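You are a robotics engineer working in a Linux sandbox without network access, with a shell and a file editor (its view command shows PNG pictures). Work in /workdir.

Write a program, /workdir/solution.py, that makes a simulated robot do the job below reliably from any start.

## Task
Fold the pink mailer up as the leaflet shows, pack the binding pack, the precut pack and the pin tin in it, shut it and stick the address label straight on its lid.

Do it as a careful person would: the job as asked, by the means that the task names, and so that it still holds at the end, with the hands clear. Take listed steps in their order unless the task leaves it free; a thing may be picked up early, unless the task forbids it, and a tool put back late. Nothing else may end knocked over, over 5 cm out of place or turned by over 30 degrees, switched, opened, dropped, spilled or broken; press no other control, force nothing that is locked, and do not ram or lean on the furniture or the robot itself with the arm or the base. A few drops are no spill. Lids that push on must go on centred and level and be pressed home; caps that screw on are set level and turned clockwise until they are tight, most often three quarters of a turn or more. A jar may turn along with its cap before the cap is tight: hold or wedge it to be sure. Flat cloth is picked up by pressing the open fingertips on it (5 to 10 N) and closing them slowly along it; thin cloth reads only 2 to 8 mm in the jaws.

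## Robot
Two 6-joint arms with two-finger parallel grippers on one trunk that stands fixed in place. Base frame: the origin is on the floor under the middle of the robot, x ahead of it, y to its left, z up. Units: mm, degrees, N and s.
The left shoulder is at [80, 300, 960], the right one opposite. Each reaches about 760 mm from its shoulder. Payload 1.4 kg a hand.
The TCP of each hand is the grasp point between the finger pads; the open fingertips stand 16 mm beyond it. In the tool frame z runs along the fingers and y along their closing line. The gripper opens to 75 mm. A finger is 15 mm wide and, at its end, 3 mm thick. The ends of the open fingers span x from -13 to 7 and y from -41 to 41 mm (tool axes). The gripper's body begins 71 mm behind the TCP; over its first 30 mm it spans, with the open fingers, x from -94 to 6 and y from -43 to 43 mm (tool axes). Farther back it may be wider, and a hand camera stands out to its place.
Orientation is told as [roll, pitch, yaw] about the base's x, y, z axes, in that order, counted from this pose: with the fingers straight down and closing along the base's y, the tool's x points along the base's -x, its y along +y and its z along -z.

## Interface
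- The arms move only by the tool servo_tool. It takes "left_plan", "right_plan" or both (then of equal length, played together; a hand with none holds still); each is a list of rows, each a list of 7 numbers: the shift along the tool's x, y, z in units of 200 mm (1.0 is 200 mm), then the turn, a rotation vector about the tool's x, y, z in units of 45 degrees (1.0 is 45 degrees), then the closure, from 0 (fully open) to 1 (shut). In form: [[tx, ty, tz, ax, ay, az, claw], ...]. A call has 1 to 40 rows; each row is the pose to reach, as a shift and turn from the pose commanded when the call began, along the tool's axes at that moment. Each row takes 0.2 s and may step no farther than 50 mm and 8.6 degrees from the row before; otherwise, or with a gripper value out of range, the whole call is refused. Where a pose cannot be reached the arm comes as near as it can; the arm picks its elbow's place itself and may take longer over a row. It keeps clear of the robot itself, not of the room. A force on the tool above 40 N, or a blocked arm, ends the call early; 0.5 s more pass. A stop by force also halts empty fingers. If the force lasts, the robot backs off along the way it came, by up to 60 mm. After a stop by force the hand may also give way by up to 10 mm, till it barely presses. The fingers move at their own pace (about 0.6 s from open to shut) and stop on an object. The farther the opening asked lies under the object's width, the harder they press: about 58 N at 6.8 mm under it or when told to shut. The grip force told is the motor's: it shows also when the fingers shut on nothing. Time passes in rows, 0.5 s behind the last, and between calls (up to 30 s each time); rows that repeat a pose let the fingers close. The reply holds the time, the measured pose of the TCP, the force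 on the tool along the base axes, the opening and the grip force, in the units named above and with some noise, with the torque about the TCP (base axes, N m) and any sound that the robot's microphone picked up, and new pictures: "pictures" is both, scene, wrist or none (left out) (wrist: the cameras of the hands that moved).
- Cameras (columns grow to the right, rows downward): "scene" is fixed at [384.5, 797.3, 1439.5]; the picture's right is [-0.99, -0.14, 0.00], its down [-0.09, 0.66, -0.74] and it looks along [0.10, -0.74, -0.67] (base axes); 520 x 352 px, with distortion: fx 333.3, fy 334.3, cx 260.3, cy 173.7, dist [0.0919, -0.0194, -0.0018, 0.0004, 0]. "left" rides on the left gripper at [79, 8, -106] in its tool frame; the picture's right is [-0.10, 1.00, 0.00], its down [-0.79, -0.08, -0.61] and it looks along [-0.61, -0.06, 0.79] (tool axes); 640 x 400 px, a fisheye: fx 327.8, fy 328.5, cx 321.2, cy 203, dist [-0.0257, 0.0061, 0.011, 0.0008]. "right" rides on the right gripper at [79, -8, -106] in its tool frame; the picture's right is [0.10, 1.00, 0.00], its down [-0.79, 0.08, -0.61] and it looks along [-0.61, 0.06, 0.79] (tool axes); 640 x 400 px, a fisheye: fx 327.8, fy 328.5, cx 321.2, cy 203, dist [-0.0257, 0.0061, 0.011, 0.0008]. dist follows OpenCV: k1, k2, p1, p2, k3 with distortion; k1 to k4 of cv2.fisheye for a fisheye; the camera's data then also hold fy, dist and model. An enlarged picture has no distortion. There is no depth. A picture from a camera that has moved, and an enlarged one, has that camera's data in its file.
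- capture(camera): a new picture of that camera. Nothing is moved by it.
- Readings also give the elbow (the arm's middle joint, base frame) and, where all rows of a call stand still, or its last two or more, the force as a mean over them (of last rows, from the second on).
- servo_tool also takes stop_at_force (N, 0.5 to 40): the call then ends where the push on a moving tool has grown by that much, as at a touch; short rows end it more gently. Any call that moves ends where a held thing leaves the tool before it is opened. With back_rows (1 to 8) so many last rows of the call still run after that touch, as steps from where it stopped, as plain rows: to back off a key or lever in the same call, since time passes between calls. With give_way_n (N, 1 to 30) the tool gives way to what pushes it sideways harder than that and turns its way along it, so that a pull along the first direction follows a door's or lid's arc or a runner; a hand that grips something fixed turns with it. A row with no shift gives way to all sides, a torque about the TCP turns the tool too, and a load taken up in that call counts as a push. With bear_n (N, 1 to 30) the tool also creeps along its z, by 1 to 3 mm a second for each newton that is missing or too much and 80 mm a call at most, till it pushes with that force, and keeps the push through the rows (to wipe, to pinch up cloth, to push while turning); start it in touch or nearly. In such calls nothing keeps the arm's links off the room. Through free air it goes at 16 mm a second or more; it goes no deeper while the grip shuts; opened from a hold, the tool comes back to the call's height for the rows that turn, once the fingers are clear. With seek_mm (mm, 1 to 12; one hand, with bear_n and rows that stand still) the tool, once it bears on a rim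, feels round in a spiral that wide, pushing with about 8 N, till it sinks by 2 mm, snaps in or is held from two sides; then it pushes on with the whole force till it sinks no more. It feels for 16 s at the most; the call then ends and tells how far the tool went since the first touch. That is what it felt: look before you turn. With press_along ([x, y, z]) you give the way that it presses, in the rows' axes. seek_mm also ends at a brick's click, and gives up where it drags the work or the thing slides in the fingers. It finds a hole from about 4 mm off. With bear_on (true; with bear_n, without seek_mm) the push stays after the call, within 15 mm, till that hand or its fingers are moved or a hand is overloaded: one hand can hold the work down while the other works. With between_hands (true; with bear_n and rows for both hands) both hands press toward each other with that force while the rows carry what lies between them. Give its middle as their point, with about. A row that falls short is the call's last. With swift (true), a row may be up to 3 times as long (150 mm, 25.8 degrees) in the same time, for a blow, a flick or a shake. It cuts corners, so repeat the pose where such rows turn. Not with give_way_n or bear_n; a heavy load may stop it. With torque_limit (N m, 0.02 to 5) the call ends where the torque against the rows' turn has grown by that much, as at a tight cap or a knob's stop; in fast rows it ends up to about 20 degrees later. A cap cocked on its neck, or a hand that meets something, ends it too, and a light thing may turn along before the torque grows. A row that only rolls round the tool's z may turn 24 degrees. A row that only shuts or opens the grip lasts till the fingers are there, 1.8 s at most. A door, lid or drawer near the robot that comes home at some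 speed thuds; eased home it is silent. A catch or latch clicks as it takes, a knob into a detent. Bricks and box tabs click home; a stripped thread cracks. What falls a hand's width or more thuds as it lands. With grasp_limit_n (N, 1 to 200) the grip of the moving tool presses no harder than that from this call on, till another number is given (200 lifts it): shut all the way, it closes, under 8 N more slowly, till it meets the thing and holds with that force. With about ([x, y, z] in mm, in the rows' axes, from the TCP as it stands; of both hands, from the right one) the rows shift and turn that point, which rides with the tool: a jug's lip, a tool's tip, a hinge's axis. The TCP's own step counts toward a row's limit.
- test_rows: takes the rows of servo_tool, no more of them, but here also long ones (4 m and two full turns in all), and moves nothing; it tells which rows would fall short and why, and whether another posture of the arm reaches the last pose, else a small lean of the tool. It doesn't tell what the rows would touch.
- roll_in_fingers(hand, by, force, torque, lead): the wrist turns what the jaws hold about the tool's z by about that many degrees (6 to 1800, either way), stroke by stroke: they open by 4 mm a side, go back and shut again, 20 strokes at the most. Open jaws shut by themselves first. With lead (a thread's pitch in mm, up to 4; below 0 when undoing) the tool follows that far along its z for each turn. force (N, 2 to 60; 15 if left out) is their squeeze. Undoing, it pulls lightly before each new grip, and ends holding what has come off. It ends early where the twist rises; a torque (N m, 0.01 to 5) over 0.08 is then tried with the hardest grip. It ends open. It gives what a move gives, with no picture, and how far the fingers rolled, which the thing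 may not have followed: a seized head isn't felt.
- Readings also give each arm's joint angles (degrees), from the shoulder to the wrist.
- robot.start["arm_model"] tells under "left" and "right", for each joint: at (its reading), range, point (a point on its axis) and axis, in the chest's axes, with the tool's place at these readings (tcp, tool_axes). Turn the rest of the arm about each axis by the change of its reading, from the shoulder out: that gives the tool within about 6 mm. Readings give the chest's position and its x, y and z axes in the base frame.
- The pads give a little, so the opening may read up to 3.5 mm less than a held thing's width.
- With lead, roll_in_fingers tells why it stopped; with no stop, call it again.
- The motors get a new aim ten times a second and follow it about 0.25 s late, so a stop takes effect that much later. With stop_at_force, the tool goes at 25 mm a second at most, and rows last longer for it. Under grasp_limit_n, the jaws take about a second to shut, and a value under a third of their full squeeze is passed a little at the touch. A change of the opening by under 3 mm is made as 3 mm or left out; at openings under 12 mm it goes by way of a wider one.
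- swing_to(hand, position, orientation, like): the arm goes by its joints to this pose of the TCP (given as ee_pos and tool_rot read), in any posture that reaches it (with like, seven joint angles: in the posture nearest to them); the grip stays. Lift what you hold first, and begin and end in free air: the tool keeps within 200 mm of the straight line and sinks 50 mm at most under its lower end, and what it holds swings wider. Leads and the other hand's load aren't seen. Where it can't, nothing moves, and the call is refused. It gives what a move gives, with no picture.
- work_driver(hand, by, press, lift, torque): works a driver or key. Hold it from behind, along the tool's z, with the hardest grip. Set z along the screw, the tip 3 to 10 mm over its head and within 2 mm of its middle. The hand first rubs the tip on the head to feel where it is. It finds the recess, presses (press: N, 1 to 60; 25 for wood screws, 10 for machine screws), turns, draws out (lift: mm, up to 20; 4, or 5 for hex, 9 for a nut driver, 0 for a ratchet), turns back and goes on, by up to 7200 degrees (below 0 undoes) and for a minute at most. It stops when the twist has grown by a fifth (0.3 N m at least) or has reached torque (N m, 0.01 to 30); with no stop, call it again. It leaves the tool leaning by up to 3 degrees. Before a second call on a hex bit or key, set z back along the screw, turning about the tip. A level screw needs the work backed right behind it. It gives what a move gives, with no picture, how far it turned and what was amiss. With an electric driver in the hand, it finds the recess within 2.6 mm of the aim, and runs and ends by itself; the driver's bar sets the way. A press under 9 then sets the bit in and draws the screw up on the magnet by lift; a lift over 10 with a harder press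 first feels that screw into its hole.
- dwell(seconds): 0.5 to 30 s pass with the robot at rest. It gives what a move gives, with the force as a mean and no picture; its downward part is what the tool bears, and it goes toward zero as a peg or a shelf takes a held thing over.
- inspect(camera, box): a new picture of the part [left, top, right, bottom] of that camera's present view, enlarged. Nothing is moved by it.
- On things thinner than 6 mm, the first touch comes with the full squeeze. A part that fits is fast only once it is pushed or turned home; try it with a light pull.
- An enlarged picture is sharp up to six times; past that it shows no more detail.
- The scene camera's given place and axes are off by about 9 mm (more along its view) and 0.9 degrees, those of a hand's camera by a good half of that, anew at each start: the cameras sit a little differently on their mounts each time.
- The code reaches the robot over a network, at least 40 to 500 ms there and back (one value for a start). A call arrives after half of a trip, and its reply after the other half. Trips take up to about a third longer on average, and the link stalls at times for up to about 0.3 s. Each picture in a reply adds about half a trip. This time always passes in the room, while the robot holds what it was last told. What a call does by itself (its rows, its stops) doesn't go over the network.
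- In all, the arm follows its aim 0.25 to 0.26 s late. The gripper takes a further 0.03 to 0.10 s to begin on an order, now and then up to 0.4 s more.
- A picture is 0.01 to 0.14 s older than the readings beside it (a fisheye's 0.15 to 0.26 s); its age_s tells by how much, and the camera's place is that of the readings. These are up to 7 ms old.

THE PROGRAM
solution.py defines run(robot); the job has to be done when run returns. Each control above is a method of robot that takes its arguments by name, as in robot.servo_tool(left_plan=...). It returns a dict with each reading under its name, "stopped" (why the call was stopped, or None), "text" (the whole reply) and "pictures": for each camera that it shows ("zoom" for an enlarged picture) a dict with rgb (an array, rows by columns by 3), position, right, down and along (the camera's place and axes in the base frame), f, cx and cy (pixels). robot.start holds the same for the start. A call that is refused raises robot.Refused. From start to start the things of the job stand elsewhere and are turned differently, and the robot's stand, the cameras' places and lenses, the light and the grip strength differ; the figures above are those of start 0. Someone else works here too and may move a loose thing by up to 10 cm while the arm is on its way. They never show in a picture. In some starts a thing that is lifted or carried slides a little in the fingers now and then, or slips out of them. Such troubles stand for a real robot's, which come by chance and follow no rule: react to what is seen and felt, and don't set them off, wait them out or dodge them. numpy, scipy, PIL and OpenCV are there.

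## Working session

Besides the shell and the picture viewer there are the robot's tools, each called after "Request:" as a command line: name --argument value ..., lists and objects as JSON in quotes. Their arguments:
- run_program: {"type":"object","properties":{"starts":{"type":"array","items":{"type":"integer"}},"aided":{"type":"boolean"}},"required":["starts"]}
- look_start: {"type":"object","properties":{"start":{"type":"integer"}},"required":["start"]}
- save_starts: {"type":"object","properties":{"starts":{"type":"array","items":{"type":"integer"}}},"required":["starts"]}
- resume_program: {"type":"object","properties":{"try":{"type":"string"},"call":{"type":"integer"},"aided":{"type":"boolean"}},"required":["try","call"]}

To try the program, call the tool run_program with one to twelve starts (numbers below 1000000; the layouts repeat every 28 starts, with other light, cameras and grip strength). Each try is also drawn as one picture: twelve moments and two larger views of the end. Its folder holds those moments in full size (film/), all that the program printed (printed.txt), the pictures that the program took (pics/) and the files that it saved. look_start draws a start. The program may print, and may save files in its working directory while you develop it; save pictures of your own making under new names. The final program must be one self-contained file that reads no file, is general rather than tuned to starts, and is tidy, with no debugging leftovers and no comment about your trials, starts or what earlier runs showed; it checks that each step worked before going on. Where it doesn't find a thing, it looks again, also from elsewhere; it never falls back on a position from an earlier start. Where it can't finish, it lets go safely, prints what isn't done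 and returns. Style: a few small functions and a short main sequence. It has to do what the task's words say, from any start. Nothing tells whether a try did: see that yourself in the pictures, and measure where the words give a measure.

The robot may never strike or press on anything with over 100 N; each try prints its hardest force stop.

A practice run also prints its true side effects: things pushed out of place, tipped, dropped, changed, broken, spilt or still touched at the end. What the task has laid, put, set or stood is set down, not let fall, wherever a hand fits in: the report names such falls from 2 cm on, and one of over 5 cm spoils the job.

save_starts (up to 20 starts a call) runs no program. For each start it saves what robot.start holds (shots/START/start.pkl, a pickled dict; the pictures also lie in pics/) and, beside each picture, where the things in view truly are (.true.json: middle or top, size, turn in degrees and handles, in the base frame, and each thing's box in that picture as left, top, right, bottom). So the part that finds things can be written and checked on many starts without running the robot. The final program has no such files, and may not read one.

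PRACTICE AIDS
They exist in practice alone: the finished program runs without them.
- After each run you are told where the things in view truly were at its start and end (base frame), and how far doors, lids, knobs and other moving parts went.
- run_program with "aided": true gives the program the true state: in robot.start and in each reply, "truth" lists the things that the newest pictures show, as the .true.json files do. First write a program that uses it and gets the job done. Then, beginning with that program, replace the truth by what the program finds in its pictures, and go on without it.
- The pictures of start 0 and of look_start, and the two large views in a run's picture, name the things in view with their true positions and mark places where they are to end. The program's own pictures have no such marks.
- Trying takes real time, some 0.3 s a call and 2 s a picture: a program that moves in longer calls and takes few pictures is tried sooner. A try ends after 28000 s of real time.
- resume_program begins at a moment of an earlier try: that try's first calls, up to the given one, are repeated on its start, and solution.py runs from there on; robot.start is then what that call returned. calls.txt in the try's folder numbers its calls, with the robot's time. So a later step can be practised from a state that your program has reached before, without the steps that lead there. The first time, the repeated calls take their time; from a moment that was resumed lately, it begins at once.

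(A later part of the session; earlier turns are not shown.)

```bash
cd /workdir && cat src/kin.py src/cam.py src/blank.py src/dev_geo.py src/dev_motion.py; cat tools/dry.py tools/lp.py
```

```text
import numpy as np
import cv2
from scipy.spatial.transform import Rotation

DOWN = np.diag([-1.0, 1.0, -1.0])
SIDE = {'left': 1.0, 'right': -1.0}
Q_LOW = np.array([-148.0, -88, 2, -88, 2, -118])
Q_HIGH = np.array([173.0, 118, 175, 88, 178, 118])


def vec(*a):
    return np.array(a, float)


def unit(v):
    return np.asarray(v, float) / np.linalg.norm(v)


def rot(axis, deg):
    return Rotation.from_rotvec(unit(axis) * np.radians(deg)).as_matrix()


def pose(p=(0, 0, 0), R=np.eye(3)):
    T = np.eye(4)
    T[:3, :3], T[:3, 3] = R, p
    return T


def inv(T):
    return pose(-T[:3, :3].T @ T[:3, 3], T[:3, :3].T)


def apply(T, p):
    return np.asarray(p, float) @ T[:3, :3].T + T[:3, 3]


def rpy_to_R(rpy):
    return Rotation.from_euler('xyz', rpy, degrees=True).as_matrix() @ DOWN


def R_to_rpy(R):
    return Rotation.from_matrix(R @ DOWN).as_euler('xyz', degrees=True)


def rotvec(R):
    return np.degrees(Rotation.from_matrix(R).as_rotvec())


def joint_frames(hand, q):
    """Points on and directions of the six joint axes, and the tool's pose, at joint angles q."""
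    s = SIDE[hand]
    pts = [(60, 300 * s, 919), (80, 300 * s, 960), (80, 300 * s, 1224), (20, 300 * s, 1469), (20, 300 * s, 1543), (20, 300 * s, 1543)]
    axes = [(0, 0, -s), (0, 1, 0), (0, 1, 0), (0, 1, 0), (-s, 0, 0), (0, 1 if s > 0 else 1, 0)]
    T, P, A = np.eye(4), [], []
    for p, a, d in zip(pts, axes, q):
        P.append(apply(T, p))
        A.append(T[:3, :3] @ a)
        R = rot(a, d)
        T = T @ pose(p - R @ p, R)
    tool = pose((64, 133.7 * s, 1543), np.array([[1, 0, 0], [0, 0, -s], [0, s, 0]]))
    return np.array(P), np.array(A), T @ tool


def ik(hand, T):
    """Joint angles for a tool pose, and the margin to the nearest limit (degrees; below 0: out of reach)."""
    s = SIDE[hand]
    R = T[:3, :3]
    w = apply(T, (-44, 0, -166.3)) - (60, 300 * s, 960)
    az = np.arctan2(w[1], w[0])
    out, across = vec(np.cos(az), np.sin(az), 0), vec(-np.sin(az), np.cos(az), 0)
    z = R[:, 2]
    pitch = np.arctan2(z @ out, z[2])
    q5 = np.degrees(np.arccos(np.clip(-s * (z @ across), -1, 1)))
    r = np.hypot(w[0], w[1]) - 20 - 74 * np.sin(pitch)
    h = w[2] - 74 * np.cos(pitch)
    d, a, b, bend = np.hypot(r, h), 264.0, 252.2, np.arctan2(60, 245)
    c = (d * d - a * a - b * b) / (2 * a * b)
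    e = np.arccos(np.clip(c, -1, 1))
    q2 = np.arctan2(r, h) - np.arctan2(b * np.sin(e), a + b * np.cos(e))
    q4 = (np.degrees(pitch - q2 - e - bend) + 180) % 360 - 180
    x0 = np.cos(pitch) * out - np.sin(pitch) * vec(0, 0, 1)
    q6 = -s * np.degrees(np.arctan2(np.cross(x0, R[:, 0]) @ z, x0 @ R[:, 0]))
    q = vec(-s * np.degrees(az), np.degrees(q2), np.degrees(e + bend), q4, q5, q6)
    stretch = (a + b - 6 - d) / 2
    return q, min((q - Q_LOW).min(), (Q_HIGH - q).min(), stretch)


class View:
    """A picture with its lens; T is the camera's pose in the base frame."""

    def __init__(self, pic):
        self.rgb = pic['rgb']
        self.f = vec(pic['f'], pic.get('fy', pic['f']))
        self.c = vec(pic['cx'], pic['cy'])
        self.model = pic.get('model')
        self.dist = np.asarray(pic.get('dist', np.zeros(5)), float)
        u, _, vt = np.linalg.svd(np.column_stack([pic['right'], pic['down'], pic['along']]))
        self.T = pose(pic['position'], u @ vt)

    def pixels(self, p):
        """Pixels of points given in the camera's frame."""
        p = np.asarray(p, float)
        k = self.dist
        if self.model == 'fisheye':
            r = np.maximum(np.hypot(p[..., 0], p[..., 1]), 1e-9)
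            t = np.arctan2(r, p[..., 2])
            t2 = np.minimum(t * t, 1.8)
            xy = p[..., :2] * (t * (1 + t2 * (k[0] + t2 * (k[1] + t2 * (k[2] + t2 * k[3])))) / r)[..., None]
        else:
            x, y = p[..., 0] / np.maximum(p[..., 2], 1), p[..., 1] / np.maximum(p[..., 2], 1)
            r2 = np.minimum(x * x + y * y, 2)
            g = 1 + r2 * (k[0] + r2 * (k[1] + r2 * k[4]))
            xy = np.stack([x * g + 2 * k[2] * x * y + k[3] * (r2 + 2 * x * x), y * g + k[2] * (r2 + 2 * y * y) + 2 * k[3] * x * y], -1)
        return xy * self.f + self.c

    def project(self, p):
        return self.pixels(apply(inv(self.T), p))

    def directions(self, uv):
        """Unit rays in the camera's frame."""
        want = (np.asarray(uv, float) - self.c) / self.f
        xy = want.copy()
        for _ in range(8):
            xy = xy + want - (self.pixels(self._ray(xy) * 1e3) - self.c) / self.f
        return self._ray(xy)

    def _ray(self, xy):
        r = np.maximum(np.linalg.norm(xy, axis=-1, keepdims=True), 1e-9)
        t = r if self.model == 'fisheye' else np.arctan(r)
        return np.concatenate([xy / r * np.sin(t), np.cos(t)], -1)

    def on_plane(self, uv, z):
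        d = self.directions(uv) @ self.T[:3, :3].T
        return self.T[:3, 3] + d * ((z - self.T[2, 3]) / d[..., 2])[..., None]

    def sample(self, image, uv):
        uv = np.asarray(uv, np.float32)
        return cv2.remap(image, uv[..., 0], uv[..., 1], cv2.INTER_LINEAR)


def mirrored(half):
    return half + [(-u, v) for u, v in half[::-1] if u]


def build_panels():
    """name -> (parent, point on the crease, way the panel lies from it, outline), all as the blank lies flat."""
    panels = {
        'base': (None, (0, 0), (0, 1), mirrored([(93.3, -58.5), (93.3, 58.5)])),
        'front': ('base', (0, -58.5), (0, -1), mirrored([(0, -109.3), (7, -112.5), (10.2, -119.7), (90.6, -119.7), (91, -58.5)])),
        'back': ('base', (0, 58.5), (0, 1), mirrored([(91, 58.5), (90.6, 119.7)])),
        'lid': ('back', (0, 120.5), (0, 1), mirrored([(86, 120.5), (85, 235.1)])),
        'tuck': ('lid', (0, 235.1), (0, 1), mirrored([(81, 235.1), (80.5, 273.6), (75.6, 283.6), (64.9, 291.2)])),
    }
    ear = [(91, 60.5), (139, 59.8), (144.8, 64.2), (144.7, 102.5), (120.3, 116.2), (91, 118.4)]
    for hand, s in (('left', -1), ('right', 1)):
        for name, parent, u, outline in (
                ('outer', 'base', 93.3, [(93.3, -59.2), (155.4, -59.2), (155.4, 59.2), (93.3, 59.2)]),
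                ('top', hand + ' outer', 155.4, [(155.4, -56.3), (160.1, -56.3), (160.1, 56.3), (155.4, 56.3)]),
                ('inner', hand + ' top', 160.1, [(160.1, -56.1), (220, -53.2), (220, 53.2), (160.1, 56.1)]),
                ('front ear', 'front', 91, [(u, -v) for u, v in ear]),
                ('back ear', 'back', 91, ear),
                ('wing', 'lid', 85, [(85, 121.5), (102.2, 127.3), (116.2, 138.5), (130.9, 157.3), (138.7, 172.6), (138.4, 211.2), (85, 230)])):
            panels[hand + ' ' + name] = (parent, (s * u, 0), (s, 0), [(s * u, v) for u, v in outline])
    return panels


PANELS = build_panels()


def panel_poses(angles):
    """Where each panel's flat points go (mailer frame) when the creases stand at these angles."""
    poses = {}
    for name, (parent, point, way, _) in PANELS.items():
        R, p = rot((way[1], -way[0], 0), angles.get(name, 0)), vec(*point, 1)
        poses[name] = poses.get(parent, np.eye(4)) @ pose(p - R @ p, R)
    return poses

SPH_LINK = np.array([0]*9 + [0, 1, 1, 1, 1, 1, 3, 3, 3])
SPH = np.array([[0, 0, 8, 9], [-20, 0, -30, 18], [-10, 30, -70, 15], [-10, -30, -70, 15], [-85, 32, -68, 14], [-85, -32, -68, 14], [-44, 0, -110, 29], [82, 0, -120, 22], [35, 0, -112, 12],
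                [-44, 0, -163, 33], [35, 0, 0, 28], [70, 0, 0, 32], [70, 0, -25, 32], [0, 14, -70, 36], [0, -14, -70, 36], [0, 0, -50, 30], [0, 0, -110, 30], [0, 0, -180, 32]], float)

def link_frames(h, T):
    P_, A_, _ = joint_frames(h, ik(h, T)[0]); A_[4] *= SIDE[h]
    e = unit(P_[4] - P_[3]); L4 = pose(P_[4], np.column_stack([A_[4], np.cross(e, A_[4]), e]))
    f = unit(P_[3] - P_[2]); L3 = pose(P_[3], np.column_stack([np.cross(A_[3], f), A_[3], f]))
    return np.array([T, L4, L4, L3])

def spheres(h, T):
    F = link_frames(h, T)[SPH_LINK]
    return np.einsum('kij,kj->ki', F[:, :3, :3], SPH[:, :3]) + F[:, :3, 3]

def arm_gap(TL, TR):
    a, b = spheres('left', TL), spheres('right', TR)
    return (np.linalg.norm(a[:, None] - b[None], axis=-1) - SPH[:, 3][:, None] - SPH[:, 3][None]).min()

def stand_gap(h, T):
    a = spheres(h, T)
    return (np.hypot(np.maximum(a[:, 0] - 160, 0), np.maximum(a[:, 2] - 875, 0)) - SPH[:, 3]).min()

def hand_cloud(gap):
    """(points, is_finger_end) in the tool frame."""
    pts = []
    for z in np.arange(18, -59, -4.0):
        d = 18 - z
        lo = np.interp(d, [0, 6, 53, 66], [-5, -12, -55, -94]); th = np.interp(d, [0, 20, 44, 66], [3, 6.5, 14, 22])
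        for x in np.linspace(lo, 7, max(3, int((7 - lo) / 7))):
            for s in (1, -1):
                pts += [(x, s * gap / 2, z), (x, s * min(gap / 2 + th, 46), z)]
    pts += [(x, y, z) for x in np.linspace(-96, 6, 12) for y in np.linspace(-43, 43, 9) for z in (-58, -82)]
    pts += [(-44 + 29 * np.cos(a), 29 * np.sin(a), z) for a in np.arange(0, 6.28, .5) for z in range(-90, -150, -15)]
    pts += [(79 + x, y, -115 + z) for x in (-18, 0, 18) for y in (-25, 0, 25) for z in (-20, 0, 18)] + [(x, y, -112) for x in (0, 20, 40, 60) for y in (-10, 10)]
    pts = np.array(pts, float)
    return pts, pts[:, 2] > -12

def poly_dist(p, poly):
    poly = np.array(poly, float); a, b = poly, np.roll(poly, -1, 0); e = b - a
    t = np.clip(((p[:, None, :2] - a) * e).sum(-1) / (e * e).sum(-1), 0, 1)
    d = np.linalg.norm(p[:, None, :2] - a - t[..., None] * e, axis=-1).min(1)
    cr = ((a[:, 1] > p[:, None, 1]) != (b[:, 1] > p[:, None, 1])) & (p[:, None, 0] < a[:, 0] + (p[:, None, 1] - a[:, 1]) * e[:, 0] / np.where(e[:, 1] == 0, 1e-9, e[:, 1]))
    d[cr.sum(1) % 2 == 1] = 0
    return np.hypot(d, p[:, 2] - 1)

def card_gaps(h, T, gap, M, angles, within=15):
    """panel -> (gap of the finger ends, gap of the rest)"""
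    pts, end = hand_cloud(gap); w = apply(T, pts); s = spheres(h, T)[9:]
    out = {}
    for n, Tp in panel_poses(angles).items():
        Ti = inv(M @ Tp)
        d = poly_dist(apply(Ti, w), PANELS[n][3]) - 1
        rest = min(d[~end].min(), (poly_dist(apply(Ti, s), PANELS[n][3]) - SPH[9:, 3]).min())
        if min(rest, d[end].min()) < within: out[n] = (int(d[end].min()), int(rest))
    out['table'] = (int(w[end, 2].min() - 740), int(min(w[~end, 2].min(), (s[:, 2] - SPH[9:, 3]).min()) - 740))
    if min(out['table']) >= within: del out['table']
    return out
import pickle, json

class Rig:
    def __init__(self, robot):
        self.robot = robot
        self.last = robot.start
        self.cmd = {h: self.read(h) for h in SIDE}
        self.claw = {h: float(np.clip(1 - robot.start[h + '_finger_gap'] / 75, 0, 1)) for h in SIDE}
        for h in SIDE:
            if self.claw[h] > 0.93: self.claw[h] = 1.0
            if self.claw[h] < 0.03: self.claw[h] = 0.0
        self.log = []
        self.n = 0

    def call(self, name, **kw):
        self.n += 1
        r = getattr(self.robot, name)(**kw)
        if 'left_ee_pos' in r:
            self.last = r
        self.log.append((self.n, name, kw, r, {h: self.cmd[h].copy() for h in SIDE}))
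        return r

    def save(self):
        pickle.dump(self.log, open('log.pkl', 'wb'))

    def read(self, h):
        return pose(self.last[h + '_ee_pos'], rpy_to_R(self.last[h + '_tool_rot']))

    def swing(self, h, T):
        self.cmd[h] = T.copy()
        return self.call('swing_to', hand=h, position=list(map(float, T[:3, 3])), orientation=list(map(float, R_to_rpy(T[:3, :3]))))

    def move(self, paths, step=30.0, turn=7.0, hold=0, claw=None, **kw):
        """paths: hand -> list of poses (equal length)."""
        claw = claw or {}
        self.claw.update(claw)
        hands = list(paths)
        prev = {h: self.cmd[h] for h in hands}
        seq = {h: [] for h in hands}
        for k in range(len(paths[hands[0]])):
            n = 1
            for h in hands:
                D = inv(prev[h]) @ paths[h][k]
                n = max(n, int(np.ceil(max(np.linalg.norm(D[:3, 3]) / step, np.linalg.norm(rotvec(D[:3, :3])) / turn))))
            for h in hands:
                D = inv(prev[h]) @ paths[h][k]
                rv = np.radians(rotvec(D[:3, :3]))
                for i in range(1, n + 1):
                    seq[h].append(prev[h] @ pose(D[:3, 3] * i / n, Rotation.from_rotvec(rv * i / n).as_matrix()))
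                prev[h] = paths[h][k]
        for h in hands:
            seq[h] += [seq[h][-1]] * hold
        for a in range(0, len(seq[hands[0]]), 40):
            plans = {}
            for h in hands:
                rows = []
                for T in seq[h][a:a + 40]:
                    D = inv(self.cmd[h]) @ T
                    rows.append([float(v) for v in (*D[:3, 3] / 200, *rotvec(D[:3, :3]) / 45, self.claw[h])])
                plans[h + '_plan'] = rows
                self.cmd[h] = seq[h][a:a + 40][-1]
            r = self.call('servo_tool', **plans, **kw)
            short = [k + ': ' + str(r[k]) for k in r if 'out of reach' in k or 'short' in k]
            if short:
                print('  short:', short)
            if r['stopped'] or short:
                print('  stopped:', r['stopped'])
                for h in hands:
                    self.cmd[h] = self.read(h)
                break
        return r

    def go(self, h, *Ts, claw=None, **kw):
        return self.move({h: list(Ts)}, claw=None if claw is None else {h: claw}, **kw)

    def travel(self, h, *Ts, **kw):
        q0 = ik(h, self.cmd[h])[0]
        path = []
        for T in Ts:
            q1, m = ik(h, T)
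            if m < 0: print('  UNREACHABLE', h, np.round(q1), m)
            n = max(1, int(np.ceil(np.abs(q1 - q0).max() / 3.5)))
            path += [joint_frames(h, q0 + (q1 - q0) * i / n)[2] for i in range(1, n)] + [T]
            q0 = q1
        return self.go(h, *path, step=45, turn=8.4, **kw)

    def show(self, h, tag=''):
        D = self.read(h)
        print(f'[{self.n}] {tag} {h} t={self.last["time_s"]} pos', np.round(D[:3, 3], 1), 'read-cmd', np.round(D[:3, 3] - self.cmd[h][:3, 3], 1),
              np.round(rotvec(D[:3, :3] @ self.cmd[h][:3, :3].T), 1), 'F', self.last[h + '_wrist_force'], 'gap', self.last[h + '_finger_gap'])


def P(x, y, z, roll=0, pitch=0, yaw=0):
    return pose((x, y, z), rpy_to_R([roll, pitch, yaw]))
import sys, pickle, json
for f in ['kin','cam','blank','dev_geo','dev_motion','dev2','dev3','dev4']: exec(open(f'/workdir/src/{f}.py').read())
for f in sys.argv[1:]: exec(compile(open('/workdir/' + f).read(), 'EXP', 'exec'))
DRY = True
Rig2.rep = lambda *a, **k: None
Rig2.look = lambda *a, **k: None
st = pickle.load(open(f'/workdir/shots/{START}/start.pkl', 'rb'))
T = {}
for c in ['scene', 'left', 'right']:
    for t in json.load(open(f'/workdir/shots/{START}/pics/000_{c}.true.json'))['things']: T[t['name']] = t
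st['truth'] = list(T.values())
run(Fake(st)); print(open('out.txt').read())
# montage of logged pictures: lp.py RUN cols scale n1 n2 ... (call numbers; ranges a-b)
import sys,pickle,glob
from PIL import Image, ImageDraw
run=glob.glob(f'/workdir/runs/{int(sys.argv[1]):03d}_*')[0] if sys.argv[1].isdigit() else (sorted(glob.glob('/workdir/runs/*'))[-1] if sys.argv[1]=='last' else sys.argv[1])
cols=int(sys.argv[2]);sc=float(sys.argv[3])
want=[]
for a in sys.argv[4:]:
    if '-' in a: x,y=a.split('-');want+=list(range(int(x),int(y)+1))
    else: want.append(int(a))
L=pickle.load(open(run+'/log.pkl','rb'))
ims=[]
for e in L:
    if want and e[0] not in want: continue
    for c,p in (e[3].get('pictures') or {}).items():
        i=Image.fromarray(p['rgb'])
        if c in('left','right') or (c=='zoom' and e[2].get('camera')!='scene'): i=i.rotate(180)
        s=sc*min(640/i.width,400/i.height)
        i=i.resize((int(i.width*s),int(i.height*s)),Image.LANCZOS)
        ImageDraw.Draw(i).text((3,3),f'{e[0]} {c}',fill=(255,255,0));ims.append(i)
w=max(i.width for i in ims);h=max(i.height for i in ims)
M=Image.new('RGB',(w*min(cols,len(ims)),h*((len(ims)+cols-1)//cols)))
for k,i in enumerate(ims): M.paste(i,((k%cols)*w,(k//cols)*h))
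M.save('/workdir/view/a.png');print(len(ims),M.size)
```

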